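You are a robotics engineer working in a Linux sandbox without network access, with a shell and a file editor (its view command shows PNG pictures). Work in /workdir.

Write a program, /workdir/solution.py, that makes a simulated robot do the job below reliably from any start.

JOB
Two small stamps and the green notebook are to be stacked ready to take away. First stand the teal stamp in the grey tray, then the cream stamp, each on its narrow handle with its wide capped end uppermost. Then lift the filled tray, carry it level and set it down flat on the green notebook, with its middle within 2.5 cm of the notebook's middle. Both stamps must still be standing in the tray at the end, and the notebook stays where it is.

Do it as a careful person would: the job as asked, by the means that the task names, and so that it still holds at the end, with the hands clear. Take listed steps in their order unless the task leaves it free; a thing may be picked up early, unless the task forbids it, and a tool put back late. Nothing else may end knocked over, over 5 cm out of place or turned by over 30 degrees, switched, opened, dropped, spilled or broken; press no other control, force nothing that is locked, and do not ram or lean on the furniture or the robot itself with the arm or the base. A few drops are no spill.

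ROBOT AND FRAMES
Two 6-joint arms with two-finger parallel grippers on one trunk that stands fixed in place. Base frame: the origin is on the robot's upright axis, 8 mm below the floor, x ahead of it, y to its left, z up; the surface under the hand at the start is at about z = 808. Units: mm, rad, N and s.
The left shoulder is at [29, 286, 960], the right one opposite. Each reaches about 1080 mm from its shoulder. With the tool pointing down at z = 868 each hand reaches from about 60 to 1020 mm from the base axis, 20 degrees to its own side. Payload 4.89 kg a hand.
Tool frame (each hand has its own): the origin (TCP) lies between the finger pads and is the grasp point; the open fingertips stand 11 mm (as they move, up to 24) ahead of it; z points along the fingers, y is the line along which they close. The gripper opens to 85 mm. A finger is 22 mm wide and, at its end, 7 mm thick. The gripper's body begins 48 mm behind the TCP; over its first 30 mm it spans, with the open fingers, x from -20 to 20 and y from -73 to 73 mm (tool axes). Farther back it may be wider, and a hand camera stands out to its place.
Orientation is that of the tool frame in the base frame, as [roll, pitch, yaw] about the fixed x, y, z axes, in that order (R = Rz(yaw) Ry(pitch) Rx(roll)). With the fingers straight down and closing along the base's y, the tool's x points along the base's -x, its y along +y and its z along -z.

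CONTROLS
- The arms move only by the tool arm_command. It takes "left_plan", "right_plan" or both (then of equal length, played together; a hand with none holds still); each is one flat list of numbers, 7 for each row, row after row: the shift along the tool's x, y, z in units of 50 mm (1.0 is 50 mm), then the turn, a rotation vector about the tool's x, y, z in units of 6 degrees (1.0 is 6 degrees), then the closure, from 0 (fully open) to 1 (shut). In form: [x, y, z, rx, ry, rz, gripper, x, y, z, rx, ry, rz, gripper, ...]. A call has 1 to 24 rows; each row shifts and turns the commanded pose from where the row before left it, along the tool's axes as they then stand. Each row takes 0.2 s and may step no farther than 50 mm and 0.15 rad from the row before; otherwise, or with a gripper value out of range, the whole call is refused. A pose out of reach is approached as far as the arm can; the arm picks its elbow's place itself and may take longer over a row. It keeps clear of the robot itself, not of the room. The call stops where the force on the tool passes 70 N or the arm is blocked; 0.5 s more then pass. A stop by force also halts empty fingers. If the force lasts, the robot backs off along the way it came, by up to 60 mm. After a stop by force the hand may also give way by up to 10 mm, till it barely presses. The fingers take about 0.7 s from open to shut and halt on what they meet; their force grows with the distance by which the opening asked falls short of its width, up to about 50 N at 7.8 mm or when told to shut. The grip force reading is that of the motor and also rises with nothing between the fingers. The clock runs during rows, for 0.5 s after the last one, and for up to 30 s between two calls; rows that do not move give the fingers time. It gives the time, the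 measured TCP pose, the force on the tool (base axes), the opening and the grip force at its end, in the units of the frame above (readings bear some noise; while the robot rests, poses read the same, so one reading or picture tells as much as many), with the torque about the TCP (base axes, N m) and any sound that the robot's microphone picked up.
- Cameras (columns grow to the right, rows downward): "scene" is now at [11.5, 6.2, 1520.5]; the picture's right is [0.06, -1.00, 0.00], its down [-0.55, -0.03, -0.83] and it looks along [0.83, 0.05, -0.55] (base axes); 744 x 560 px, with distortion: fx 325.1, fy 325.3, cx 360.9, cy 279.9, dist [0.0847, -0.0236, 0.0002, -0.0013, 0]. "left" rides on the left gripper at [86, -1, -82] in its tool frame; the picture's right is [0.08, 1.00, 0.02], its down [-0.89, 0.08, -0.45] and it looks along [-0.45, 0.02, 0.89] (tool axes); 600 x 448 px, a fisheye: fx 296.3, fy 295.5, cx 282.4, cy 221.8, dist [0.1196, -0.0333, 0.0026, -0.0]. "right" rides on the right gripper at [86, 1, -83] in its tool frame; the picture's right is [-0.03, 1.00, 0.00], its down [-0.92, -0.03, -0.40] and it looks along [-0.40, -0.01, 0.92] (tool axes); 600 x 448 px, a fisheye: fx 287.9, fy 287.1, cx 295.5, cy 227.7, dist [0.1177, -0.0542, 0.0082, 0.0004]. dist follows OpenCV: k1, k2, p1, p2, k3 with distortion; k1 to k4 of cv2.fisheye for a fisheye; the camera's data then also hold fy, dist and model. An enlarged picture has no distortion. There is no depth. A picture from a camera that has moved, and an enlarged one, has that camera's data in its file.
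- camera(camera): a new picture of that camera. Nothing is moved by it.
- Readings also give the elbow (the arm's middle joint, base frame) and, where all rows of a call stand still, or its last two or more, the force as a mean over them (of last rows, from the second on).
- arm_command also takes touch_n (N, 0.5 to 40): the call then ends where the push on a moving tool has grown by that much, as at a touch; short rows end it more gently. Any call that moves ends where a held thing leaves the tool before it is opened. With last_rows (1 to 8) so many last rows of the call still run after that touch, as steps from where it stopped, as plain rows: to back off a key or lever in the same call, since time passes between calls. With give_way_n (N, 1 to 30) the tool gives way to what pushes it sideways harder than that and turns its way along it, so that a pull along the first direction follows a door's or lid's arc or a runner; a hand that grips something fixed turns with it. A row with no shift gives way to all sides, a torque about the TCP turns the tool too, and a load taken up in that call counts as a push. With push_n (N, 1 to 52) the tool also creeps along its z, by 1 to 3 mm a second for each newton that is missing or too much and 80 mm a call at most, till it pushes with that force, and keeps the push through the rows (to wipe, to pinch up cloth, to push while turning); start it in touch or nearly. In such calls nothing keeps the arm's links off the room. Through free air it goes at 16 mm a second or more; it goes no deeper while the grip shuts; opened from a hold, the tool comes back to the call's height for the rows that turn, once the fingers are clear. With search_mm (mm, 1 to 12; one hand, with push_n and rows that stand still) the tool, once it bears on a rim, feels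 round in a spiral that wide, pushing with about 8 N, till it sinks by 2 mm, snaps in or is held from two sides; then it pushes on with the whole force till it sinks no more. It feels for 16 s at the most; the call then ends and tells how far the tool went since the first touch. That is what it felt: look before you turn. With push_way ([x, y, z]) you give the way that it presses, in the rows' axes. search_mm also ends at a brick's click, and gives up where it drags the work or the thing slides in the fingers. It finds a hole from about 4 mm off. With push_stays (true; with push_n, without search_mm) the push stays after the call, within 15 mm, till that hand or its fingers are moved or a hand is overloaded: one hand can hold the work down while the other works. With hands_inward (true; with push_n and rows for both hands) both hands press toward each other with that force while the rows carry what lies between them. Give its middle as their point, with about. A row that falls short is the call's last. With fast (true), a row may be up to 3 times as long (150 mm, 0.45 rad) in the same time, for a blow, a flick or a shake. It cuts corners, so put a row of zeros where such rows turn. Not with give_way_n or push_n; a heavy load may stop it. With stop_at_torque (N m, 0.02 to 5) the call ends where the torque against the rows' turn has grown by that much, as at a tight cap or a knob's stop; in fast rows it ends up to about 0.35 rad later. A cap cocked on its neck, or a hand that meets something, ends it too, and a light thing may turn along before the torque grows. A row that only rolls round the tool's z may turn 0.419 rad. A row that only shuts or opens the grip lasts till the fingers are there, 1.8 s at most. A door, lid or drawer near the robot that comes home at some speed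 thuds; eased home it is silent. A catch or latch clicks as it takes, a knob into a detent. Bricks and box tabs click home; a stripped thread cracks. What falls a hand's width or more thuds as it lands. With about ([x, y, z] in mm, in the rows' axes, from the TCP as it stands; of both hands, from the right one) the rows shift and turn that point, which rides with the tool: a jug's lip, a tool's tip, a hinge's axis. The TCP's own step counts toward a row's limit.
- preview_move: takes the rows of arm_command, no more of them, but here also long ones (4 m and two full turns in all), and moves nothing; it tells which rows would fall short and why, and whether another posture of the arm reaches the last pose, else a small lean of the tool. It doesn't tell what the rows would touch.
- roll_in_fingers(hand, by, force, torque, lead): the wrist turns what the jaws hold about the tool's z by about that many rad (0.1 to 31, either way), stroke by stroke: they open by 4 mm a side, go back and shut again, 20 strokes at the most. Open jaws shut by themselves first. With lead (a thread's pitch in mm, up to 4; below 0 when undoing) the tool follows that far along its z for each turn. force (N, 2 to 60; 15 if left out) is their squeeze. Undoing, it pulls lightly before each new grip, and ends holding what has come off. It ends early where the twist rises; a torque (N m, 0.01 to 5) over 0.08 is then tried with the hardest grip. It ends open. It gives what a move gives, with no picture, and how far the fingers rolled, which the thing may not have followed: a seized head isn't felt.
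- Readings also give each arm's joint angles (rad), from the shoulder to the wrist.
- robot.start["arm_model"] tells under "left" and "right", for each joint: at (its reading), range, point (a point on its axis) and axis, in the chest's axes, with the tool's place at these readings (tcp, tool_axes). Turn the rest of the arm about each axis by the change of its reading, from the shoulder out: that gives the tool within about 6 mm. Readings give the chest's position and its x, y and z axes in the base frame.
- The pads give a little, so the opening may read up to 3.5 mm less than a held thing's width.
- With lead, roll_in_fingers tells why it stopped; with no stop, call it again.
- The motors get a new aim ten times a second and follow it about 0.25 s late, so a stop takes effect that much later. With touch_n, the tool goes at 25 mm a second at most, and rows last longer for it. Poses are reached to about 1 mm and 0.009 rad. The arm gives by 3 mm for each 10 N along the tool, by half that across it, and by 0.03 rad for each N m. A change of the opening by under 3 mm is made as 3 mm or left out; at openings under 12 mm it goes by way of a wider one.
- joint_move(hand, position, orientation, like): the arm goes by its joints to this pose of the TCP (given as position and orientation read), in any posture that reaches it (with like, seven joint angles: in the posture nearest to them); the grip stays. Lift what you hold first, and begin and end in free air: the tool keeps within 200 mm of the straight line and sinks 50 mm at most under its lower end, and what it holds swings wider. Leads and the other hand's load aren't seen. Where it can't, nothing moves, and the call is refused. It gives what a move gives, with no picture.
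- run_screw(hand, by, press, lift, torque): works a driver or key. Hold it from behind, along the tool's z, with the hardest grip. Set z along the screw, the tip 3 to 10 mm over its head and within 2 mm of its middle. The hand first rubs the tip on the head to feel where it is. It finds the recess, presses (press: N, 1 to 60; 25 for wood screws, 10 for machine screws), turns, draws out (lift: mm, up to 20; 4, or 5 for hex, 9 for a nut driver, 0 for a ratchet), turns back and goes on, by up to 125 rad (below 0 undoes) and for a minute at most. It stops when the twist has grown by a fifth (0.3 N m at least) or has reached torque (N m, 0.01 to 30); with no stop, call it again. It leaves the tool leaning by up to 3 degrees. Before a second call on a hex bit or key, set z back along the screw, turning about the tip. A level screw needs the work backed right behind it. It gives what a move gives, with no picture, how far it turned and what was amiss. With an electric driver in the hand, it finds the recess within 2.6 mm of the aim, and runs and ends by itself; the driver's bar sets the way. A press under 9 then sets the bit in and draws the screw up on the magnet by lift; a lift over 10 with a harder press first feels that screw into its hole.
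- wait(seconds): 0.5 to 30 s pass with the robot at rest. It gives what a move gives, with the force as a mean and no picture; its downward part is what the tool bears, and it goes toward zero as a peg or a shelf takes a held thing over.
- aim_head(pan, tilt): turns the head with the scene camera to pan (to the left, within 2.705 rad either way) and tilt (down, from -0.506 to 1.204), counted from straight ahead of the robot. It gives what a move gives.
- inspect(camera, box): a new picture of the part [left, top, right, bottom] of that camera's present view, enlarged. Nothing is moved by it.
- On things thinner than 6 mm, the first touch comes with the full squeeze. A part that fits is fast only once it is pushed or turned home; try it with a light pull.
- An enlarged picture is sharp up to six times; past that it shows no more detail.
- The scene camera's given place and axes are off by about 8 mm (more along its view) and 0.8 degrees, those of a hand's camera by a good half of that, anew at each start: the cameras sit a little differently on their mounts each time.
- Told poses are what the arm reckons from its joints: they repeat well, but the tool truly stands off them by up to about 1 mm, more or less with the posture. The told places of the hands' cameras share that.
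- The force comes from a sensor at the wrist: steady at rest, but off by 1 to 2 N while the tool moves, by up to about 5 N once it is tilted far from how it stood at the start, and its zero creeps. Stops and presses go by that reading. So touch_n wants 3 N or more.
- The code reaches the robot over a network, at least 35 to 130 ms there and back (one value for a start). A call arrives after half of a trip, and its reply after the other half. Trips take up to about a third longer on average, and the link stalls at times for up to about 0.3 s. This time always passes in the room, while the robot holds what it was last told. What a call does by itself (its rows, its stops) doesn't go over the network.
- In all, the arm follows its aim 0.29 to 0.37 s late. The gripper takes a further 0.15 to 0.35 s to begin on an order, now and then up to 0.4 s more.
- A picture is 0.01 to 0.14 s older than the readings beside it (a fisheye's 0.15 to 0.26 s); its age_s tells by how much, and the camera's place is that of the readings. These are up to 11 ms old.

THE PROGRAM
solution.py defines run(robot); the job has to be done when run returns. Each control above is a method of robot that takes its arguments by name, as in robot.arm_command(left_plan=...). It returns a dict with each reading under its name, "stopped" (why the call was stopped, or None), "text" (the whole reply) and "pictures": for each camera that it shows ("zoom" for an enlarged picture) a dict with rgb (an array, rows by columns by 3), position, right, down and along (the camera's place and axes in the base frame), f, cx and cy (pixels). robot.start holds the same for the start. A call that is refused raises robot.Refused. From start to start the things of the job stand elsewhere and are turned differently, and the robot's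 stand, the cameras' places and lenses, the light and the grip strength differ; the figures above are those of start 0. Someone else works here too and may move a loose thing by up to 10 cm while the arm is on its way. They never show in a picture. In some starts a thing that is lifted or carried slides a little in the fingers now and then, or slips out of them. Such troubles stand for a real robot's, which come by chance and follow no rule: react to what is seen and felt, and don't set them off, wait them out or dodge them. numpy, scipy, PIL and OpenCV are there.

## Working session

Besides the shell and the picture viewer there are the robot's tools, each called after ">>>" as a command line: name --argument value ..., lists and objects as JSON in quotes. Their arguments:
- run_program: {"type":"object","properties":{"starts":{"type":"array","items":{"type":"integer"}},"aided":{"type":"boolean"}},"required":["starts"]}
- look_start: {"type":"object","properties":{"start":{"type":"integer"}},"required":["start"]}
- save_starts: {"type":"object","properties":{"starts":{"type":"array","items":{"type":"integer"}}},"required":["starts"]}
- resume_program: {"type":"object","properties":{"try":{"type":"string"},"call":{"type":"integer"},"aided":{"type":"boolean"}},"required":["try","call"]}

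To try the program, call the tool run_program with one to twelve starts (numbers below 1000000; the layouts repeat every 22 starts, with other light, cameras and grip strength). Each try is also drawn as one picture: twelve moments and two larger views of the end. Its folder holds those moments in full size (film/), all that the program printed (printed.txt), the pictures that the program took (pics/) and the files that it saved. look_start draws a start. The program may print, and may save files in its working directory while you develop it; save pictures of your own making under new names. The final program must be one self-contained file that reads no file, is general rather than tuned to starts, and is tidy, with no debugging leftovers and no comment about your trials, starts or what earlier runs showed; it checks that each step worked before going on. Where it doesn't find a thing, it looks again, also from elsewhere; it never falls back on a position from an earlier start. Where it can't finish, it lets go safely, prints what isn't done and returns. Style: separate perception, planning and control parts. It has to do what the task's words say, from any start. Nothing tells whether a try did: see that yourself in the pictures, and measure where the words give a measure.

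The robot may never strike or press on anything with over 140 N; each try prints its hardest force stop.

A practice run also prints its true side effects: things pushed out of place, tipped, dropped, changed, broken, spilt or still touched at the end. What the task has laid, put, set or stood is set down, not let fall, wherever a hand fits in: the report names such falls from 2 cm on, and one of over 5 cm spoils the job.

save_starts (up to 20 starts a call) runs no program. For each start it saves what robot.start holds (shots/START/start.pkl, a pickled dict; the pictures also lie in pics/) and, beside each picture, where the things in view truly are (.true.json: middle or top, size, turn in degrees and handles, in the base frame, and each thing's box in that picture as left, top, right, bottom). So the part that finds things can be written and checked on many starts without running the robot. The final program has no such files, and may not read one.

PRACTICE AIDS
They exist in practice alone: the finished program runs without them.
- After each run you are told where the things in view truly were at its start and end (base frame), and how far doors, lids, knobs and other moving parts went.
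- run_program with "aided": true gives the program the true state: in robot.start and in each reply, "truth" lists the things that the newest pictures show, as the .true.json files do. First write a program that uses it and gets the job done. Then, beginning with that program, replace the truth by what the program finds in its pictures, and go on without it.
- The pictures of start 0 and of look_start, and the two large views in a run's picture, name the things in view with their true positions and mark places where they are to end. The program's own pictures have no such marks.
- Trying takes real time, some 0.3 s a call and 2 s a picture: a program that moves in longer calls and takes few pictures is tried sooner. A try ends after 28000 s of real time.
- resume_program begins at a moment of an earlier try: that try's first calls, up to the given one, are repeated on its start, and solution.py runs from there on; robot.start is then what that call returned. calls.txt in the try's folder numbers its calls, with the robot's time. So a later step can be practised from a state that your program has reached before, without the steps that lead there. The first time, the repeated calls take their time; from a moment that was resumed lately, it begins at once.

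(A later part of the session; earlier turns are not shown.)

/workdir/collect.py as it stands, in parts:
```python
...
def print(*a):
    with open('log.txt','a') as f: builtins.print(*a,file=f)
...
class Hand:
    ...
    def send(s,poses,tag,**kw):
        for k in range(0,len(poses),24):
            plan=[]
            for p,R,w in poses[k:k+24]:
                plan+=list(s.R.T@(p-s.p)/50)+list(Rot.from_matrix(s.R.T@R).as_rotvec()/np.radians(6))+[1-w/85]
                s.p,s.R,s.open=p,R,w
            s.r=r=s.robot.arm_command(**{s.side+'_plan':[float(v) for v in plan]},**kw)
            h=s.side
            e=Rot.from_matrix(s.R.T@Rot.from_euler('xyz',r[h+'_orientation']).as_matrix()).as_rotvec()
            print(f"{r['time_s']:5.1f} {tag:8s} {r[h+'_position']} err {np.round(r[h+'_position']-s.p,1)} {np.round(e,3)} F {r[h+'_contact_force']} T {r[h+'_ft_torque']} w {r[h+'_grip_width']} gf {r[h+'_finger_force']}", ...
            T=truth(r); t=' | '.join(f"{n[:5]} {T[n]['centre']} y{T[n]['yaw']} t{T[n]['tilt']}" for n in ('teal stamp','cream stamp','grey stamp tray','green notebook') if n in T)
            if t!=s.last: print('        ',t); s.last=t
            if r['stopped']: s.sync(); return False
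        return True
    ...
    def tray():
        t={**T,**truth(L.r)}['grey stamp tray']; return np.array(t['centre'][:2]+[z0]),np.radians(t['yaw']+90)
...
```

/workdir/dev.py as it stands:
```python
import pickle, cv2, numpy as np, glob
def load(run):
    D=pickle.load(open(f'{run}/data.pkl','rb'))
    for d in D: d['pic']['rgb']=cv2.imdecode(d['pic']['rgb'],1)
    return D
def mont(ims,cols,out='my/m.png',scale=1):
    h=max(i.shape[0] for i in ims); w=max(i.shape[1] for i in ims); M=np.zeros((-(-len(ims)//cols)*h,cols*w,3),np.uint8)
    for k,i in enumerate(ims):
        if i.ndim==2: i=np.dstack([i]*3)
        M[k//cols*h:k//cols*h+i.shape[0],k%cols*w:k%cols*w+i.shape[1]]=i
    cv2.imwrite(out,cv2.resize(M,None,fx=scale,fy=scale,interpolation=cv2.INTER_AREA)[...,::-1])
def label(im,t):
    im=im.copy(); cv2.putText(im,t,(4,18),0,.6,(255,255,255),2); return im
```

View /workdir/my/m.png

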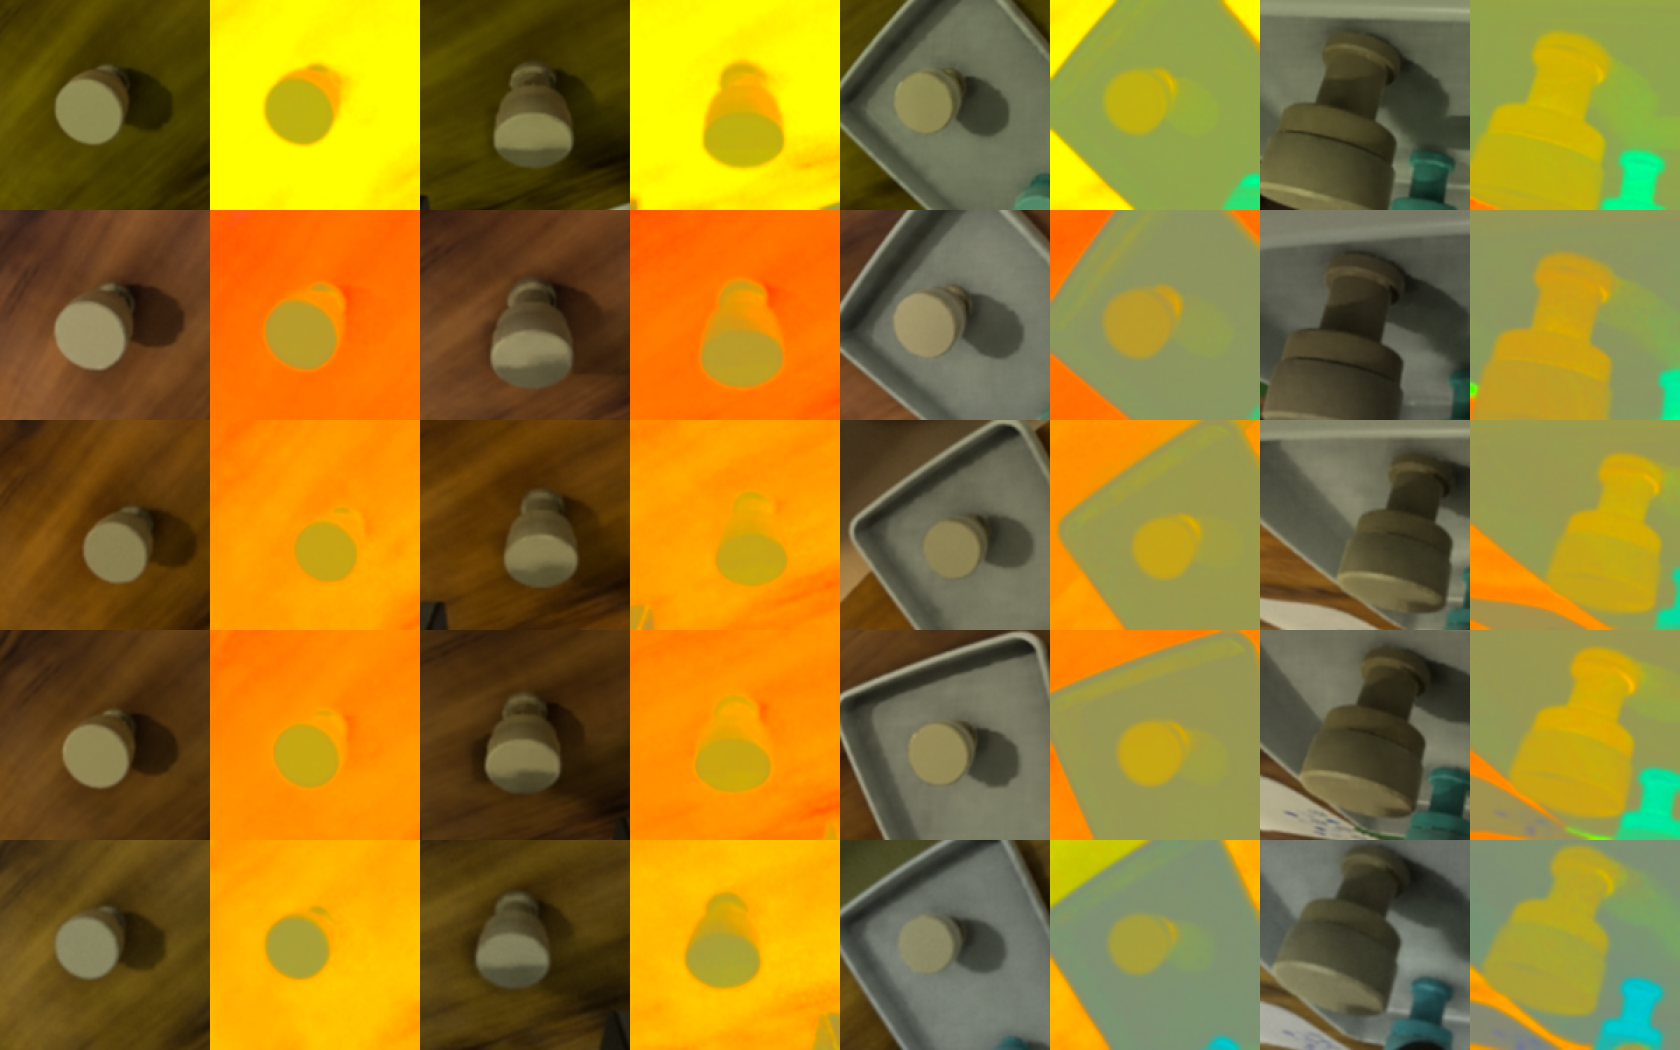

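View /workdir/my/m2.png

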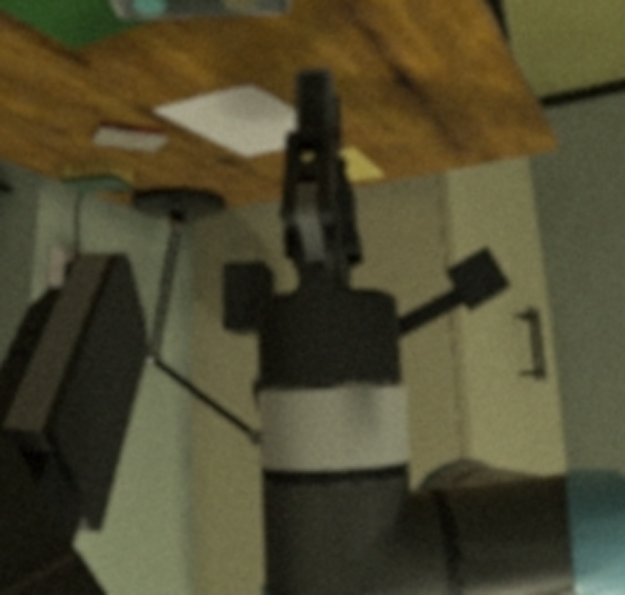

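```bash
mkdir -p /workdir/src && cd /workdir && cat > src/a_geometry.py <<'E'
"""Stand two stamps in the tray, then set the tray on the notebook.

The file has five parts: geometry, perception, planning, control and the job.
Lengths are in mm and angles in rad, in the base frame unless said otherwise.
"""
import copy
import itertools
from dataclasses import dataclass

import cv2
import numpy as np
from scipy.optimize import least_squares
from scipy.spatial.transform import Rotation

# ======================================================================
# Geometry: poses, and the shapes of the things and of the gripper
# ======================================================================

UP = np.array([0.0, 0.0, 1.0])

STAMPS = ("teal", "cream")  # in the order in which they go into the tray
# Foot, neck, body and cap, as (radius, bottom, top) along the stamp's axis.
STAMP_PROFILE = ((8.7, 0.0, 3.5), (6.6, 3.5, 19.5), (11.8, 19.5, 25.0), (13.0, 25.0, 35.3))
STAMP_MIDDLE = 23.0  # middle of its bulk, from the foot
CAP_MIDDLE = 30.0
CAP_WIDTH = 26.0
TRAY_SIZE = np.array([150.0, 100.0, 22.0])
TRAY_WALL, TRAY_FLOOR, TRAY_CORNER = 3.0, 4.0, 10.0
NOTEBOOK_SIZE = np.array([210.0, 155.0, 13.0])

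FULL_OPENING = 85.0
FINGER_HALF_WIDTH = 11.0


def unit(v):
    return v / np.linalg.norm(v, axis=-1, keepdims=True)


def turn(vector):
    """The matrix of a rotation vector."""
    return Rotation.from_rotvec(vector).as_matrix()


def rotation_vector(matrix):
    return Rotation.from_matrix(matrix).as_rotvec()


def flat_distance(a, b):
    return float(np.linalg.norm((a - b)[:2]))


def bearing(v):
    return float(np.arctan2(v[1], v[0]))


@dataclass
class Pose:
    """A frame: its origin p, and its axes as the columns of R."""
    p: np.ndarray
    R: np.ndarray

    def __matmul__(self, other):
        return Pose(self.point(other.p), self.R @ other.R)

    def inverse(self):
        return Pose(-self.R.T @ self.p, self.R.T)

    def point(self, local):
        return np.asarray(local) @ self.R.T + self.p

    def local(self, point):
        return (point - self.p) @ self.R

    def shifted(self, by):
        return Pose(self.p + by, self.R)

    def turned(self, vector, pivot):
        rotation = turn(vector)
        return Pose(pivot + rotation @ (self.p - pivot), rotation @ self.R)

    def toward(self, other, share):
        swing = rotation_vector(self.R.T @ other.R)
        return Pose(self.p + share * (other.p - self.p), self.R @ turn(share * swing))

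    @property
    def lean(self):
        """The angle between its z axis and the vertical."""
        return float(np.arccos(np.clip(self.R[2, 2], -1, 1)))


def prism(outline, bottom, top):
    return np.vstack([np.column_stack([outline, np.full(len(outline), z)]) for z in (bottom, top)])


def rounded_rectangle(length, width, radius):
    angles = (np.arange(24) + 0.5) * np.pi / 12
    ring = np.column_stack([np.cos(angles), np.sin(angles)])
    return radius * ring + np.sign(ring) * [length / 2 - radius, width / 2 - radius]


# A shape is a list of convex parts. Its frame lies in the middle of its underside.
STAMP_SHAPE = [prism(rounded_rectangle(2 * r, 2 * r, r), a, b) for r, a, b in STAMP_PROFILE]
SHAPES = {
    "teal": STAMP_SHAPE,
    "cream": STAMP_SHAPE,
    "tray": [prism(rounded_rectangle(*TRAY_SIZE[:2], TRAY_CORNER), 0.0, TRAY_SIZE[2])],
    "notebook": [prism(rounded_rectangle(*NOTEBOOK_SIZE[:2], 4.0),
                       NOTEBOOK_SIZE[2] - 1.0, NOTEBOOK_SIZE[2])],  # its top cover
}


def tip_reach(opening):
    """How far the fingertips, which swing on links, stand ahead of the TCP."""
    return float(np.sqrt(57.5 ** 2 - (opening / 2 - 5.7) ** 2) - 33.2)


def gripper_boxes(opening):
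    """Fingers, links and body as boxes (two opposite corners) in the tool frame."""
    tip, face = tip_reach(opening), opening / 2
    boxes = [((-20, -73, -78), (20, 73, -48)), ((-42, -42, -160), (42, 42, -78))]
    # (from, to) behind the tip, thickness outward from the pad, half width
    finger = ((0, 14, 8, FINGER_HALF_WIDTH), (14, 36, 14, FINGER_HALF_WIDTH),
              (36, 44, 26, 14), (44, 58, 35, 19), (58, tip + 48, 46, 20))
    for (front, back, thick, half), side in itertools.product(finger, (-1, 1)):
        boxes.append(((-half, side * face, tip - back), (half, side * (face + thick), tip - front)))
    return np.array(boxes, float)


def box_points(box, spacing):
    """A grid of points on the faces of a box."""
    ticks = [np.linspace(a, b, int(np.ceil(abs(b - a) / spacing)) + 1) for a, b in box.T]
    grid = np.stack(np.meshgrid(*ticks), -1).reshape(-1, 3)
    return grid[(np.isclose(grid, box[0]) | np.isclose(grid, box[1])).any(1)]


E
cat > src/b_view.py <<'E'
# ======================================================================
# Perception: pictures, colours, calibration, finding and fitting things
# ======================================================================

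class View:
    """One picture, with the pose and lens of its camera."""

    def __init__(self, picture, tool=None, opening=FULL_OPENING):
        self.lens = picture
        self.rgb = np.asarray(picture["rgb"], np.float32)
        axes = np.column_stack([picture[k] for k in ("right", "down", "along")])
        self.eye = Pose(np.array(picture["position"], float), turn(rotation_vector(axes)))
        self.likeness = {}
        hidden = (cv2.blur(self.rgb.max(2), (5, 5)) < 4).astype(np.uint8)
        if tool is not None:
            for box in gripper_boxes(opening)[2:]:
                pixels = self.project(tool.point(box_points(box, 12.0)))
                cv2.fillConvexPoly(hidden, cv2.convexHull(np.int32(pixels)), 1)
        self.hidden = cv2.dilate(hidden, cv2.getStructuringElement(cv2.MORPH_ELLIPSE, (25, 25))) > 0

    def remounted(self, error):
        """The same picture, with the camera moved by a pose in its own frame."""
        view = copy.copy(self)
        view.eye = self.eye @ error
        return view

    def project(self, points):
        x, y, z = np.moveaxis(self.eye.local(points), -1, 0)
        k = self.lens["dist"]
        off_axis = np.hypot(x, y) + 1e-9
        angle = np.arctan2(off_axis, z)
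        if self.lens["model"] == "fisheye":
            angle = np.minimum(angle, 1.35)
            scale = angle * np.polyval([k[3], k[2], k[1], k[0], 1], angle ** 2) / off_axis
            u, v = x * scale, y * scale
        else:
            scale = np.tan(np.minimum(angle, 1.05)) / off_axis
            a, b = x * scale, y * scale
            r2 = a * a + b * b
            radial = np.polyval([k[4], k[1], k[0], 1], r2)
            u = a * radial + 2 * k[2] * a * b + k[3] * (r2 + 2 * a * a)
            v = b * radial + 2 * k[3] * a * b + k[2] * (r2 + 2 * b * b)
        return np.stack([self.lens["cx"] + self.lens["f"] * u,
                         self.lens["cy"] + self.lens["fy"] * v], -1)

    def sample(self, image, points):
        """The image's values at a 2-D array of points; NaN where they aren't seen."""
        image = np.where(self.hidden, np.nan, image).astype(np.float32)
        return cv2.remap(image, self.project(points).astype(np.float32), None, cv2.INTER_LINEAR,
                         borderMode=cv2.BORDER_CONSTANT, borderValue=np.nan)


def level_grid(centre, half, step):
    """A horizontal grid of points, indexed by x and then y."""
    xs, ys = (np.arange(-h, h + step / 2, step) for h in np.broadcast_to(half, 2))
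    return centre + np.stack(np.meshgrid(xs, ys, [0.0], indexing="ij"), -1)[:, :, 0]


E
cat > src/d_calib.py <<'E'
def grain_map(view, grid):
    """The wood's fine texture as seen from straight above; NaN off the bare wood."""
    grey = view.sample(np.log(view.rgb.sum(2) + 30), grid)
    bare = cv2.medianBlur(np.uint8(view.sample(view.likeness["wood"], grid) > 0.5), 7)
    bare = (cv2.erode(bare, np.ones((7, 7))) > 0) & np.isfinite(grey)
    grey, weight = np.where(bare, grey, 0), bare.astype(np.float32)
    fine, coarse = (cv2.GaussianBlur(grey, (0, 0), s) / (cv2.GaussianBlur(weight, (0, 0), s) + 1e-6)
                    for s in (1.2, 5.0))
    return np.where(bare, fine - coarse, np.nan).astype(np.float32)


def grain_matches(first, second, search, half=20):
    """Patches of one map found in another, as (index, shift, weight matrix)."""
    padded = np.pad(np.nan_to_num(second), search)
    for i, j in itertools.product(*(range(half, n - half, 24) for n in first.shape)):
        window = np.s_[i - half:i + half + 1, j - half:j + half + 1]
        if np.isnan(first[window] + second[window]).mean() > 0.1:
            continue
        area = padded[i - half:i + half + 2 * search + 1, j - half:j + half + 2 * search + 1]
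        score = cv2.matchTemplate(area, np.nan_to_num(first[window]), cv2.TM_CCOEFF_NORMED)
        a, b = np.unravel_index(score.argmax(), score.shape)
        if score[a, b] < 0.7 or min(a, b) == 0 or max(a, b) == 2 * search:
            continue
        s = score[a - 1:a + 2, b - 1:b + 2].astype(float)
        slope = np.array([s[2, 1] - s[0, 1], s[1, 2] - s[1, 0]]) / 2
        mixed = (s[0, 2] + s[2, 0] - s[0, 0] - s[2, 2]) / 4
        sharpness = np.array([[2 * s[1, 1] - s[0, 1] - s[2, 1], mixed],
                              [mixed, 2 * s[1, 1] - s[1, 0] - s[1, 2]]])
        if np.linalg.eigvalsh(sharpness)[0] > 0.005:
            shift = np.array([a, b]) - search + np.linalg.solve(sharpness, slope)
            yield (i, j), shift, np.linalg.cholesky(sharpness / np.trace(sharpness)).T


def calibrate(views, centre):
    """The hand camera's mounting error and the table's height, or None.

    They are those at which the wood's grain falls on the same spots in all views.
    """
    def mount(x):
        return Pose(x[:3], turn(np.radians(x[3:6])))

    def hits(view, rays, x):
        eye = view.eye @ mount(x)
        rays = rays @ eye.R.T
        return (eye.p + rays * (x[6] - eye.p[2]) / rays[:, 2:])[:, :2]

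    def misses(x):
        return np.vstack([np.einsum("nij,nj->ni", weights, hits(a, rays_a, x) - hits(b, rays_b, x))
                          for a, rays_a, b, rays_b, weights in pairs])

    def residuals(x):
        return np.concatenate([misses(x).ravel(), x[:3] / 8, x[3:6]])

    x = np.array([0, 0, 0, 0, 0, 0, centre[2]], float)
    for search in (36, 6):
        grid = level_grid(np.append(centre[:2], x[6]), (200, 260), 1.0)
        moved = [view.remounted(mount(x)) for view in views]
        maps = [grain_map(view, grid) for view in moved]
        pairs = []
        for a, b in itertools.combinations(range(len(views)), 2):
            found = list(grain_matches(maps[a], maps[b], search))
            if found:
                here = np.array([grid[index] for index, _, _ in found])
                there = here + [np.append(shift, 0) for _, shift, _ in found]
                pairs.append((views[a], moved[a].eye.local(here), views[b],
                              moved[b].eye.local(there), np.array([w for _, _, w in found])))
        if len(pairs) < len(views):
            return None
        for loss, scale in (("soft_l1", 1.0), ("cauchy", 0.7)):
            x = least_squares(residuals, x, loss=loss, f_scale=scale).x
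    if (np.linalg.norm(misses(x), axis=1) < 1.5).sum() < 60:
        return None
    return mount(x), float(x[6])


E
cat > t_cal.py <<'E'
from dev import *
import time
exec(open('src/a_geometry.py').read()+open('src/b_view.py').read()+open('src/d_calib.py').read())
def mk(d):
    r=d['reading']; c=d['cam']
    if c=='scene': return View(d['pic'])
    return View(d['pic'],Pose(np.array(r[c+'_position']),Rotation.from_euler('xyz',r[c+'_orientation']).as_matrix()),r[c+'_grip_width'])
if __name__=='__main__':
  out={}
  for run in sorted(glob.glob('runs/007_*')):
    D=load(run); V=[mk(d) for d in D if d['tag']=='cal']
    for v in V:
        f=cv2.GaussianBlur(v.rgb,(0,0),1)+3; c=f/f.sum(2,keepdims=True); v.likeness['wood']=(c[...,0]-c[...,2]>.2)*1.
    z=D[0]['truth']['teal stamp']['foot_top_z'][0]; t=time.time()
    m,h=calibrate(V,np.array([650,100,808.]))
    print(run,np.round(m.p,1),np.round(np.degrees(rotation_vector(m.R)),2),round(h-z,1),round(time.time()-t,1)); out[run]=(m.p,m.R,h)
  pickle.dump(out,open('my/cal.pkl','wb'))
E
python3 t_cal.py
```

```text
runs/007_start10 [-2.7  0.8  7.7] [-0.15  0.05  0.04] -0.1 1.0
runs/007_start11 [ 0.8 -0.4 -5.6] [ 0.49  0.16 -0.15] 0.8 1.1
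runs/007_start12 [  1.6   0.1 -10.7] [0.04 0.47 0.31] 1.1 0.9
runs/007_start20 [-5.9 -1.6 -9. ] [ 0.02 -0.23  0.15] 1.0 0.9
runs/007_start3 [-2.4 -1.1 13.9] [-0.57  0.04  0.05] -0.7 1.0
runs/007_start4 [  1.9  -4.3 -10. ] [-0.46  0.23 -0.  ] -0.0 0.8
runs/007_start6 [-0.6 -4.   8.9] [-0.13 -0.34 -0.16] 0.4 0.9
runs/007_start8 [ 2.7  6.1 -1.4] [0.22 0.5  0.47] -0.1 0.8
```

```bash
cd /workdir && cat > src/c_colour.py <<'E'
def chroma(rgb):
    """Shares of red, green and blue, which shading leaves nearly unchanged."""
    rgb = np.asarray(rgb, np.float32)
    return rgb / rgb.sum(-1, keepdims=True)


def chroma_image(view):
    return chroma(cv2.GaussianBlur(view.rgb, (0, 0), 0.8) + 1)


class Palette:
    """The colours of the things as one camera shows them in the present light."""

    def __init__(self, view, area):
        """Learns the wood from the desk in this area, and the white from paper and tray."""
        image = chroma_image(view)
        shares = np.stack([view.sample(image[..., i], area) for i in range(3)], -1)
        light = view.sample(view.rgb.min(2), area)
        shares, light = shares[np.isfinite(light)], light[np.isfinite(light)]
        wood = np.median(shares, axis=0)
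        white = np.median(shares[light >= np.percentile(light, 95)], axis=0)
        cream, teal, deep_teal, green = (chroma(white * tint) for tint in (
            (1.07, 1.0, 0.80), (0.66, 1.0, 1.0), (0.30, 1.0, 0.98), (0.53, 1.0, 0.52)))
        self.colours = {
            "wood": [wood, chroma(wood ** 1.4 / white ** 0.4)],
            "tray": [white, 0.93 * white + 0.07 * teal],
            "notebook": [green],
            "teal": [teal, deep_teal, (teal + deep_teal) / 2],
            "cream": [cream, 0.85 * cream + 0.15 * wood, 0.65 * cream + 0.35 * wood],
        }

    def paint(self, view):
        """Gives the view, for each thing, how like it each pixel looks (0 to 1)."""
        image = chroma_image(view)
        gaps = {name: np.min([np.linalg.norm(image - c, axis=2) for c in colours], axis=0)
                for name, colours in self.colours.items()}
        for name, own in gaps.items():
            other = np.min([gap for key, gap in gaps.items() if key != name], axis=0)
            likeness = np.clip(0.5 + 3.5 * (other / (own + other + 1e-6) - 0.5), 0, 1)
            # Pixels where two colours meet can look like a third; opening removes them.
            view.likeness[name] = cv2.morphologyEx(likeness, cv2.MORPH_OPEN, np.ones((5, 5)))
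        return view


E
cat > t_col.py <<'E'
from t_cal import *
exec(open('src/c_colour.py').read())
cal=pickle.load(open('my/cal.pkl','rb'))
COL={'wood':(90,40,0),'tray':(200,200,200),'notebook':(0,200,0),'teal':(0,160,255),'cream':(255,230,0)}
def show(v): return np.clip(sum(v.likeness[n][...,None]*np.array(c) for n,c in COL.items())*(1-.7*v.hidden[...,None]),0,255).astype(np.uint8)
if __name__=='__main__':
  ims=[]
  for s in (3,6,20,12):
    run=f'runs/007_start{s}'; D=load(run); m=Pose(*cal[run][:2])
    pal=Palette(mk(D[3]),level_grid(np.array([750,100,800.]),(250,400),8)); print(s,np.round(pal.colours['tray'][0],3),np.round(pal.colours['wood'][0],3))
    for tag in ('cal','hover cream stamp','filled','held'):
        d=[x for x in D if x['tag']==tag][0]; v=pal.paint(mk(d)).remounted(m); im=show(v)
        for n in STAMPS:
            t=d['truth'][n+' stamp']
            for u in v.project(np.vstack(STAMP_SHAPE)+t['centre']-16*UP): cv2.circle(im,tuple(np.round(u).astype(int)),0,(255,0,0))
        ims.append(im)
  mont(ims,4,scale=.75)
E
python3 t_col.py
```

```text
3 [0.353 0.362 0.285] [0.53  0.45  0.016]
6 [0.353 0.348 0.299] [0.514 0.322 0.168]
20 [0.366 0.349 0.286] [0.58  0.358 0.063]
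12 [0.362 0.349 0.289] [0.533 0.349 0.123]
```

View /workdir/my/m.png

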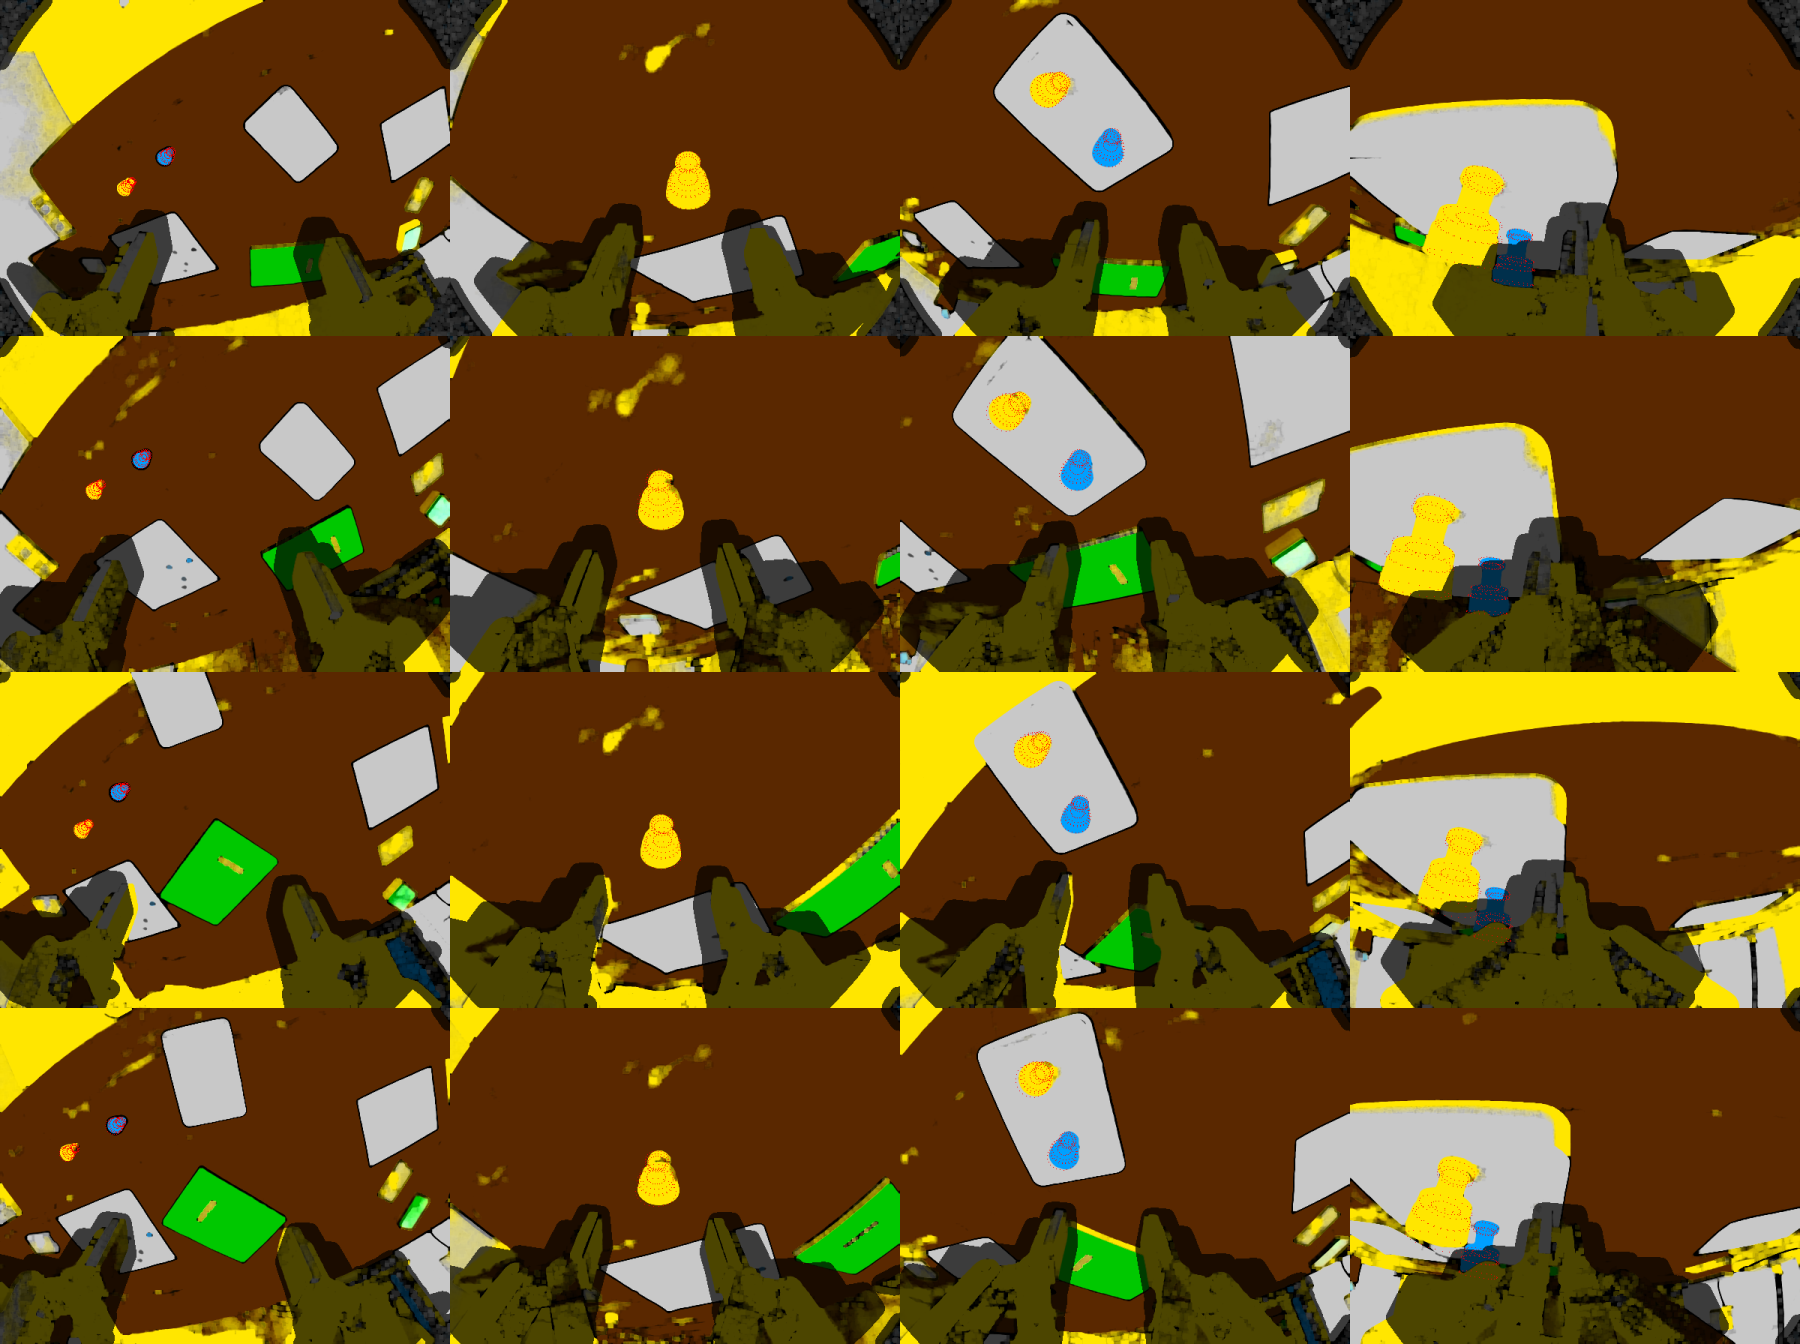

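```bash
cd /workdir && python3 - <<'E'
s=open('src/b_view.py').read()
s=s.replace('''    """One picture, with the pose and lens of its camera."""

    def __init__(self, picture, tool=None, opening=FULL_OPENING):''','''    """One picture, with the pose and lens of its camera.

    For a hand's camera, the tool's pose and opening tell what the fingers hide,
    and mount is how the camera truly sits against its told pose.
    """

    def __init__(self, picture, tool=None, opening=FULL_OPENING, mount=None):''')
s=s.replace('''        self.likeness = {}
''','''        if mount is not None:
            self.eye = self.eye @ mount
        self.likeness, self.evidence = {}, {}
''')
open('src/b_view.py','w').write(s)
s=open('src/c_colour.py').read()
s=s.replace('''        """Gives the view, for each thing, how like it each pixel looks (0 to 1)."""''','''        """Gives the view two maps (0 to 1) for each thing.

        Likeness takes in the thing's shaded sides and serves to trace its outline.
        Evidence is stricter and serves to tell it from other things.
        """''')
s=s.replace('''        return view
''','''        light = cv2.blur(view.rgb.sum(2), (3, 3))
        lit = np.clip((light / np.median(light[~view.hidden]) - 0.6) / 0.3, 0, 1)
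        pure = np.clip((0.06 - np.linalg.norm(image - self.colours["cream"][0], axis=2)) / 0.025, 0, 1)
        view.evidence = dict(view.likeness, cream=view.likeness["cream"] * lit * pure)
        return view
''')
open('src/c_colour.py','w').write(s)
E
cat > src/e_find.py <<'E'
# How far a fit may leave its first guess: along x, y, z and about x, y, z.
FLAT = (30, 30, 0.5, 1e-3, 1e-3, 0.3)
FLAT_ANY_HEIGHT = (30, 30, 8, 1e-3, 1e-3, 0.3)
FREE = (30, 30, 15, 0.15, 0.15, 0.3)
MIN_SCORE = 0.55


@dataclass
class Sighting:
    pose: Pose
    score: float  # how well the outline parts the thing's colour from the rest, up to 1
    seen: float  # the share of the outline that is in view

    @property
    def good(self):
        return self.score > MIN_SCORE and self.seen > 0.35


def outline(shape, pose, eye, count=90):
    """Points along the shape's silhouette as seen from eye, and their outward normals."""
    parts = [pose.point(part) for part in shape]
    ahead = unit(unit(np.vstack(parts) - eye).mean(0))
    across = np.linalg.svd(ahead[None])[2][1:]

    def flat(points):
        return (points - eye) @ across.T / np.maximum((points - eye) @ ahead, 1.0)[:, None]

    rings = [part[cv2.convexHull(np.float32(1000 * flat(part)), returnPoints=False)[:, 0]]
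             for part in parts]
    spacing = np.pi * np.ptp(np.vstack(shape), axis=0).max() / count
    points, normals = [], []
    for ring in rings:
        edges = np.roll(ring, -1, 0) - ring
        ends = np.cumsum(np.linalg.norm(edges, axis=1))
        along = np.arange(spacing / 2, ends[-1], spacing)
        k = np.searchsorted(ends, along)
        p = ring[k] + edges[k] + unit(edges[k]) * (along - ends[k])[:, None]
        n = unit(np.cross(edges[k], p - eye))
        n *= np.sign(np.sum(n * (p - ring.mean(0)), 1, keepdims=True))
        free = np.ones(len(p), bool)
        for other in (flat(r) for r in rings if r is not ring):
            side, to_point = np.roll(other, -1, 0) - other, flat(p)[:, None] - other
            cross = side[:, 0] * to_point[..., 1] - side[:, 1] * to_point[..., 0]
            free &= ~((cross > 0).all(1) | (cross < 0).all(1))
        points.append(p[free])
        normals.append(n[free])
    return np.vstack(points), np.vstack(normals)


def profiles(name, pose, view, offsets):
    """The thing's likeness along lines across its outline."""
    points, normals = outline(SHAPES[name], pose, view.eye.p)
    lines = points[:, None] + np.asarray(offsets)[:, None] * normals[:, None]
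    return points, normals, view.sample(view.likeness[name], lines)


def rate(name, pose, views):
    steps = []
    for view in views:
        gap = max(1.5, 2.5 * np.linalg.norm(pose.p - view.eye.p) / view.lens["f"])
        values = profiles(name, pose, view, (-gap, gap))[2]
        steps.append(values[:, 0] - values[:, 1])
    steps = np.concatenate(steps)
    seen = np.isfinite(steps)
    return Sighting(pose, float(steps[seen].mean()) if seen.any() else 0.0, float(seen.mean()))


def fit(name, pose, views, freedom, ranges=(16, 12, 8, 5, 4, 3)):
    """Moves the thing's shape until its outline lies on the edges of its colour."""
    middle = np.vstack(SHAPES[name]).mean(0)
    # The seventh unknown widens the outline all round, for blur and for the thing's size.
    prior = np.diag(1 / np.square([*freedom, 0.7]))
    total = np.zeros(7)
    for reach in ranges:
        pivot, offsets = pose.point(middle), np.linspace(-reach, reach, 33)
        places = (offsets[4:] + offsets[:-4]) / 2
        rows, misses, weights = [], [], []
        for view in views:
            points, normals, values = profiles(name, pose, view, offsets + total[6])
            drops = np.clip(np.nan_to_num(values[:, :-4] - values[:, 4:]), 0, 1)
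            best = (drops * (1 - 0.5 * np.abs(places) / reach)).argmax(1)
            drops *= np.abs(np.arange(len(places)) - best[:, None]) <= 4
            misses.append(drops @ places / (drops.sum(1) + 1e-6))
            weights.append(drops.max(1) ** 2)
            rows.append(np.column_stack([normals, np.cross(points - pivot, normals),
                                         np.ones(len(points))]))
        rows, misses, weights = np.vstack(rows), np.concatenate(misses), np.concatenate(weights)
        step = np.zeros(7)
        for tolerance in (reach, reach / 3, reach / 6):
            trust = 0.3 * weights / (1 + ((misses - rows @ step) / tolerance) ** 2)
            step = np.linalg.solve(rows.T * trust @ rows + prior,
                                   rows.T @ (trust * misses) - prior @ total)
        total += step
        pose = pose.turned(step[3:6], pivot).shifted(step[:3])
    return rate(name, pose, views)


def candidates(name, views, centre, half, step=3.0):
    """Places (and yaws) around centre where a patch has the thing's colour and size."""
    height = {"tray": TRAY_SIZE[2], "notebook": NOTEBOOK_SIZE[2]}.get(name, CAP_MIDDLE)
    length, width = {"tray": TRAY_SIZE[:2], "notebook": NOTEBOOK_SIZE[:2]}.get(name, (20.0, 20.0))
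    margin, band = (10, 9) if name in STAMPS else (6, 15)
    radius = step * np.ceil((np.hypot(length, width) / 2 + 1.5 * (margin + band)) / step)
    grid = level_grid(centre + height * UP, np.add(half, length / 2), step)
    maps = np.array([2 * view.sample(view.evidence[name], grid) - 1 for view in views])
    signed = np.float32(np.nansum(maps, 0) / np.maximum(np.isfinite(maps).sum(0), 1))
    yaws = [0.0] if name in STAMPS else np.radians(np.arange(-90, 90, 7.5))
    scores = []
    for yaw in yaws:
        local = np.abs(level_grid(np.zeros(3), radius, step) @ turn(yaw * UP))
        beyond = np.maximum(local[..., 0] - length / 2, local[..., 1] - width / 2)
        inside, around = beyond < 0, (beyond > margin) & (beyond <= margin + band)
        kernel = (inside / inside.sum() - around / around.sum()) / 2
        scores.append(cv2.filter2D(signed, -1, kernel, borderType=cv2.BORDER_CONSTANT))
    score, which = np.max(scores, 0), np.argmax(scores, 0)
    least = max(0.3, 0.65 * score.max())
    for _ in range(3):
        index = np.unravel_index(score.argmax(), score.shape)
        if score[index] < least:
            return
        yield Pose(grid[index] - height * UP, turn(yaws[which[index]] * UP))
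        score[np.linalg.norm(grid - grid[index], axis=2) < width / 2 + 25] = 0


def stamp_guesses(place):
    """A stamp at this place: on its handle, on its cap, and lying in every direction."""
    yield place
    yield place.turned(np.array([np.pi, 0, 0]), place.p + STAMP_PROFILE[-1][2] / 2 * UP)
    sunk = place.shifted((CAP_WIDTH / 2 - STAMP_MIDDLE) * UP)
    for yaw in np.radians(np.arange(0, 360, 30)):
        yield sunk.turned(turn(yaw * UP) @ [np.radians(84), 0, 0], sunk.p + STAMP_MIDDLE * UP)


def find(name, views, centre, half, close=False):
    """The best sighting of the thing around centre, a point of what it rests on, or None.

    From afar it is taken to rest flat. Two close views also tell how it leans or lies.
    """
    sightings = []
    for place in candidates(name, views, centre, half):
        guesses = stamp_guesses(place) if name in STAMPS else [place]
        rough = [fit(name, guess, views, FLAT_ANY_HEIGHT, (20, 12, 8, 5)) for guess in guesses]
        for first in sorted(rough, key=lambda s: -s.score)[:3]:
            sightings.append(fit(name, first.pose, views, FREE if close else FLAT, (10, 7, 5, 4, 3)))
    return max((s for s in sightings if s.good), key=lambda s: s.score, default=None)


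E
cat > t_find.py <<'E'
from dev import *
import time,sys
exec(''.join(open(f).read() for f in sorted(glob.glob('src/[a-e]_*.py'))))
cal=pickle.load(open('my/cal.pkl','rb'))
def mk(d,m=None):
    r=d['reading']; c=d['cam']
    if c=='scene': return View(d['pic'])
    return View(d['pic'],Pose(np.array(r[c+'_position']),Rotation.from_euler('xyz',r[c+'_orientation']).as_matrix()),r[c+'_grip_width'],m)
TN={'teal':'teal stamp','cream':'cream stamp','tray':'grey stamp tray','notebook':'green notebook'}
HZ={'teal':16,'cream':16,'tray':11,'notebook':6.5}
def rep(n,s,T):
    if s is None: return f'{n[:4]} NONE'
    t=T.get(TN[n])
    if t is None: return f'{n[:4]} ?'
    e=s.pose.point([0,0,HZ[n]])-t['centre']
    return f"{n[:4]} {e[0]:.0f},{e[1]:.0f},{e[2]:.0f} L{np.degrees(s.pose.lean):.0f}/{t['tilt']} s{s.score:.2f}"
if __name__=='__main__':
  for run in sorted(glob.glob('runs/007_*')):
    D=load(run); m=Pose(*cal[run][:2]); z=cal[run][2]; area=level_grid(np.array([750,100,800.]),(250,400),8)
    t0=time.time(); o=[]
    v=mk(D[0]); Palette(v,area).paint(v)
    o.append('head: '+' | '.join(rep(n,find(n,[v],np.array([800,0,808.]),(420,600)),D[0]['truth']) for n in TN))
    pal=Palette(mk(D[3]),area)
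    def V(tag): 
        ds=[d for d in D if d['tag']==tag]; return [pal.paint(mk(d,m)) for d in ds],ds[-1]['truth']
    vs,T=V('cal')
    o.append('wide: '+' | '.join(rep(n,find(n,vs,np.array([800,0,z]),(420,600)),T) for n in TN))
    q=[]
    for tag,ns in (('nb',['notebook']),('tray',['tray']),('teal stamp',['teal']),('cream stamp',['cream']),('filled',['tray','teal','cream']),('dropped',['tray','teal','cream'])):
        vs,T=V(tag)
        for n in ns: q.append(rep(n,find(n,vs,np.array(T[TN[n]]['centre'][:2]+[z]),130,True),T))
    o.append('close: '+' | '.join(q)); q=[]
    for tag,n in (('hover cream stamp','cream'),('down cream stamp','cream'),('down teal stamp','teal'),('over teal stamp','tray'),('over cream stamp','tray'),('pinch','tray'),('held','tray')):
        vs,T=V(tag); t=T[TN[n]]
        p=Pose(np.array(t['centre'])-HZ[n]*UP+[4,-3,6*(tag=='held')],turn(np.radians(t['yaw']+90)*UP))
        q.append(rep(n,fit(n,p,vs[-1:],FREE if tag in('pinch','held') else FLAT),T))
    o.append('single: '+' | '.join(q))
    print(run,round(time.time()-t0,1)); print('  '+'\n  '.join(o))
E
python3 t_find.py
```

```text
runs/007_start10 6.6
  head: teal NONE | crea -3,14,19 L0/0 s0.99 | tray 2,12,12 L0/0 s0.73 | note -16,13,17 L0/0 s0.73
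  wide: teal -1,-0,-1 L0/0 s0.93 | crea -1,0,1 L0/0 s0.99 | tray -1,0,1 L0/0 s0.81 | note 1,2,-3 L0/0 s0.89
  close: note 0,-0,-6 L3/0 s0.98 | tray -0,-0,-2 L1/0 s1.00 | teal -1,-0,-2 L0/0 s0.88 | crea -1,-0,-0 L1/0 s1.00 | tray 0,-0,-1 L0/0 s1.00 | teal 0,-0,-1 L0/0 s0.99 | crea 1,0,-1 L0/0 s0.96 | tray 2,-1,-1 L1/0 s0.86 | teal 1,-1,-2 L3/0 s0.99 | crea 1,-0,-2 L1/0 s0.97
  single: crea -1,1,-0 L0/0 s0.99 | crea -1,0,-0 L0/0 s0.99 | teal -2,1,-0 L0/0 s0.84 | tray 5,-1,-0 L0/0 s0.89 | tray 4,-1,-0 L0/0 s0.79 | tray 8,-0,-0 L1/0 s0.58 | tray 2,-2,0 L4/1 s0.53
runs/007_start11 6.9
  head: teal 8,6,3 L0/0 s0.99 | crea 6,7,5 L0/0 s0.99 | tray 12,8,-1 L0/0 s0.93 | note 10,7,-1 L0/0 s0.91
  wide: teal 0,-1,1 L0/0 s0.93 | crea -0,-0,2 L0/0 s0.93 | tray -0,-1,3 L0/0 s0.76 | note 1,-0,-2 L0/0 s0.84
  close: note 1,-1,-4 L3/0 s0.98 | tray 1,-1,-1 L1/0 s0.96 | teal 0,-2,-0 L0/0 s0.89 | crea 0,-1,-0 L1/0 s0.97 | tray 1,-2,-0 L1/0 s0.93 | teal 1,-2,-1 L0/0 s1.00 | crea 1,-1,-1 L1/0 s0.99 | tray 1,-3,-2 L0/0 s0.98 | teal 2,-2,-2 L0/0 s0.99 | crea 1,-1,-2 L1/0 s0.96
  single: crea 0,-1,-0 L0/0 s1.00 | crea 1,-1,-0 L0/0 s0.99 | teal 0,-2,-0 L0/0 s0.85 | tray 1,-1,-0 L0/0 s0.94 | tray 3,0,-0 L0/0 s0.67 | tray 7,1,-0 L1/0 s0.55 | tray 7,-1,2 L1/1 s0.58
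runs/007_start12 7.3
  head: teal -1,-0,11 L180/0 s0.67 | crea -13,3,9 L0/0 s1.00 | tray 8,-1,-3 L0/0 s0.92 | note -18,-8,4 L0/0 s0.83
  wide: teal -0,2,0 L0/0 s0.93 | crea -1,4,2 L0/0 s0.68 | tray 0,2,-0 L0/0 s0.87 | note -3,2,-0 L0/0 s0.85
  close: note -0,1,-5 L3/0 s0.99 | tray -1,0,-3 L3/0 s0.99 | teal 1,1,-3 L1/0 s0.92 | crea -0,1,-0 L1/0 s0.91 | tray -0,1,-1 L2/0 s1.00 | teal 2,1,-2 L1/0 s0.99 | crea 1,1,-3 L1/0 s0.94 | tray 0,1,-2 L1/0 s0.99 | teal 1,1,-2 L1/0 s0.99 | crea 0,2,-2 L1/0 s0.98
  single: crea -0,2,-0 L0/0 s0.93 | crea -1,2,-0 L0/0 s0.77 | teal -1,1,-0 L0/0 s0.81 | tray -1,1,-0 L0/0 s0.95 | tray 2,-0,-0 L0/0 s0.75 | tray 8,-3,-2 L1/0 s0.67 | tray -12,6,12 L8/1 s0.59
runs/007_start20 6.9
  head: teal 47,-10,-3 L84/0 s0.66 | crea 29,-9,2 L0/0 s0.97 | tray 29,-8,-7 L0/0 s1.00 | note 32,-2,0 L0/0 s0.93
  wide: teal 1,0,1 L0/0 s0.94 | crea 0,3,3 L0/0 s0.94 | tray 0,-1,-0 L0/0 s0.82 | note 1,4,-1 L0/0 s0.70
  close: note 6,1,-7 L3/0 s0.96 | tray -1,-1,-0 L1/0 s0.87 | teal 0,-1,-2 L1/0 s0.92 | crea -0,-2,-3 L1/0 s0.99 | tray 0,-1,-0 L1/0 s0.85 | teal 1,-1,-1 L1/0 s0.99 | crea 1,-1,-1 L2/0 s0.98 | tray -1,-1,-1 L1/0 s0.77 | teal 1,-1,-3 L2/0 s0.97 | crea 0,-2,-2 L2/0 s0.95
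  single: crea -1,-0,-0 L0/0 s0.99 | crea -1,0,-0 L0/0 s0.99 | teal -2,0,-0 L0/0 s0.82 | tray 0,-1,-0 L0/0 s0.94 | tray 2,-1,-0 L0/0 s0.91 | tray 5,-0,-1 L0/0 s0.72 | tray 4,-2,-1 L0/0 s0.71
runs/007_start3 7.0
  head: teal NONE | crea -1,-6,5 L84/0 s0.99 | tray 10,-6,4 L0/0 s0.75 | note -6,-13,5 L0/0 s0.90
  wide: teal -1,-2,-0 L0/0 s0.85 | crea -1,-2,2 L0/0 s0.96 | tray 1,-2,1 L0/0 s0.81 | note 9,-6,-3 L0/0 s0.96
  close: note 3,-4,-2 L2/0 s0.99 | tray -0,-1,0 L1/0 s0.90 | teal -1,-1,-0 L1/0 s0.88 | crea -1,-1,0 L1/0 s0.98 | tray 0,-1,1 L1/0 s0.88 | teal -0,-1,0 L1/0 s1.00 | crea -0,-1,0 L0/0 s0.96 | tray 2,-2,-0 L1/0 s0.87 | teal -0,-1,-0 L2/0 s0.98 | crea -1,-1,-0 L1/0 s0.95
  single: crea -0,-0,0 L0/0 s0.99 | crea -0,-1,-0 L0/0 s0.99 | teal -1,-1,-0 L0/0 s0.83 | tray -0,-1,-0 L0/0 s0.93 | tray 1,-1,-0 L0/0 s0.62 | tray 7,-4,-6 L5/0 s0.51 | tray -1,-1,-0 L6/0 s0.45
runs/007_start4 6.7
  head: teal -17,-2,7 L84/0 s0.57 | crea -16,4,13 L0/0 s0.98 | tray 4,4,2 L0/0 s0.86 | note -2,-2,7 L0/0 s0.81
  wide: teal 0,-0,0 L0/0 s0.92 | crea 0,-0,2 L0/0 s0.98 | tray 0,-1,2 L0/0 s0.88 | note 8,-1,-3 L0/0 s0.79
  close: note 6,-1,-4 L3/0 s0.99 | tray -0,-1,0 L2/0 s0.98 | teal 1,-1,-0 L1/0 s0.89 | crea 0,-1,-0 L1/0 s0.99 | tray 0,-1,1 L2/0 s0.95 | teal 1,-1,-1 L1/0 s0.99 | crea 1,-0,-1 L1/0 s0.98 | tray 0,-1,0 L11/9 s0.91 | teal 2,-1,-1 L93/96 s0.97 | crea -2,0,0 L5/9 s0.87
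  single: crea 1,0,0 L0/0 s0.98 | crea 0,-0,-0 L0/0 s0.98 | teal 0,0,-0 L0/0 s0.82 | tray -0,-0,-0 L0/0 s0.94 | tray 4,-1,-0 L0/0 s0.81 | tray 5,-9,-1 L4/0 s0.51 | tray -1,3,8 L5/0 s0.46
runs/007_start6 6.6
  head: teal 7,0,12 L0/0 s0.77 | crea -0,2,15 L0/0 s0.99 | tray 9,-0,9 L0/0 s0.99 | note 13,0,5 L0/0 s0.98
  wide: teal 1,0,0 L0/0 s0.87 | crea 1,1,2 L0/0 s0.74 | tray 0,1,2 L0/0 s0.92 | note 7,3,-3 L0/0 s0.91
  close: note 5,2,-5 L3/0 s0.98 | tray 0,0,0 L1/0 s0.88 | teal 1,0,-0 L1/0 s0.85 | crea 1,1,0 L1/0 s0.91 | tray 1,1,-0 L0/0 s0.87 | teal 1,1,-1 L1/0 s0.99 | crea 0,1,-1 L1/0 s0.99 | tray 2,1,-0 L1/0 s0.89 | teal 1,1,-1 L3/0 s0.99 | crea 0,2,-1 L2/0 s0.98
  single: crea 1,1,-0 L0/0 s0.94 | crea 2,1,-0 L0/0 s0.92 | teal 1,0,-0 L0/0 s0.79 | tray -1,1,0 L0/0 s0.93 | tray 3,2,0 L0/0 s0.86 | tray 6,1,-1 L1/0 s0.60 | tray 3,-1,1 L2/0 s0.56
runs/007_start8 7.3
  head: teal 3,10,4 L0/0 s0.73 | crea 8,8,2 L84/0 s1.00 | tray 19,7,-4 L0/0 s1.00 | note 6,7,1 L0/0 s0.84
  wide: teal -1,0,0 L0/0 s0.95 | crea -3,1,2 L0/0 s0.87 | tray -1,0,-0 L0/0 s0.84 | note -2,2,-3 L0/0 s0.78
  close: note 1,1,-9 L4/0 s0.96 | tray -1,-1,-1 L4/0 s0.97 | teal 1,-1,-3 L1/0 s0.91 | crea 0,-1,-2 L1/0 s0.97 | tray -1,-1,-1 L2/0 s0.93 | teal 1,-1,-2 L1/0 s1.00 | crea 1,0,-2 L3/0 s0.97 | tray -0,-1,-2 L1/0 s1.00 | teal 1,-1,-1 L1/0 s0.99 | crea 1,0,-1 L1/0 s0.97
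  single: crea -1,0,-0 L0/0 s0.99 | crea -1,0,-0 L0/0 s0.91 | teal -1,1,-0 L0/0 s0.80 | tray 0,-0,-0 L0/0 s0.93 | tray 2,-1,-0 L0/0 s0.85 | tray 3,-1,-2 L1/0 s0.64 | tray 4,-9,6 L9/0 s0.40
```

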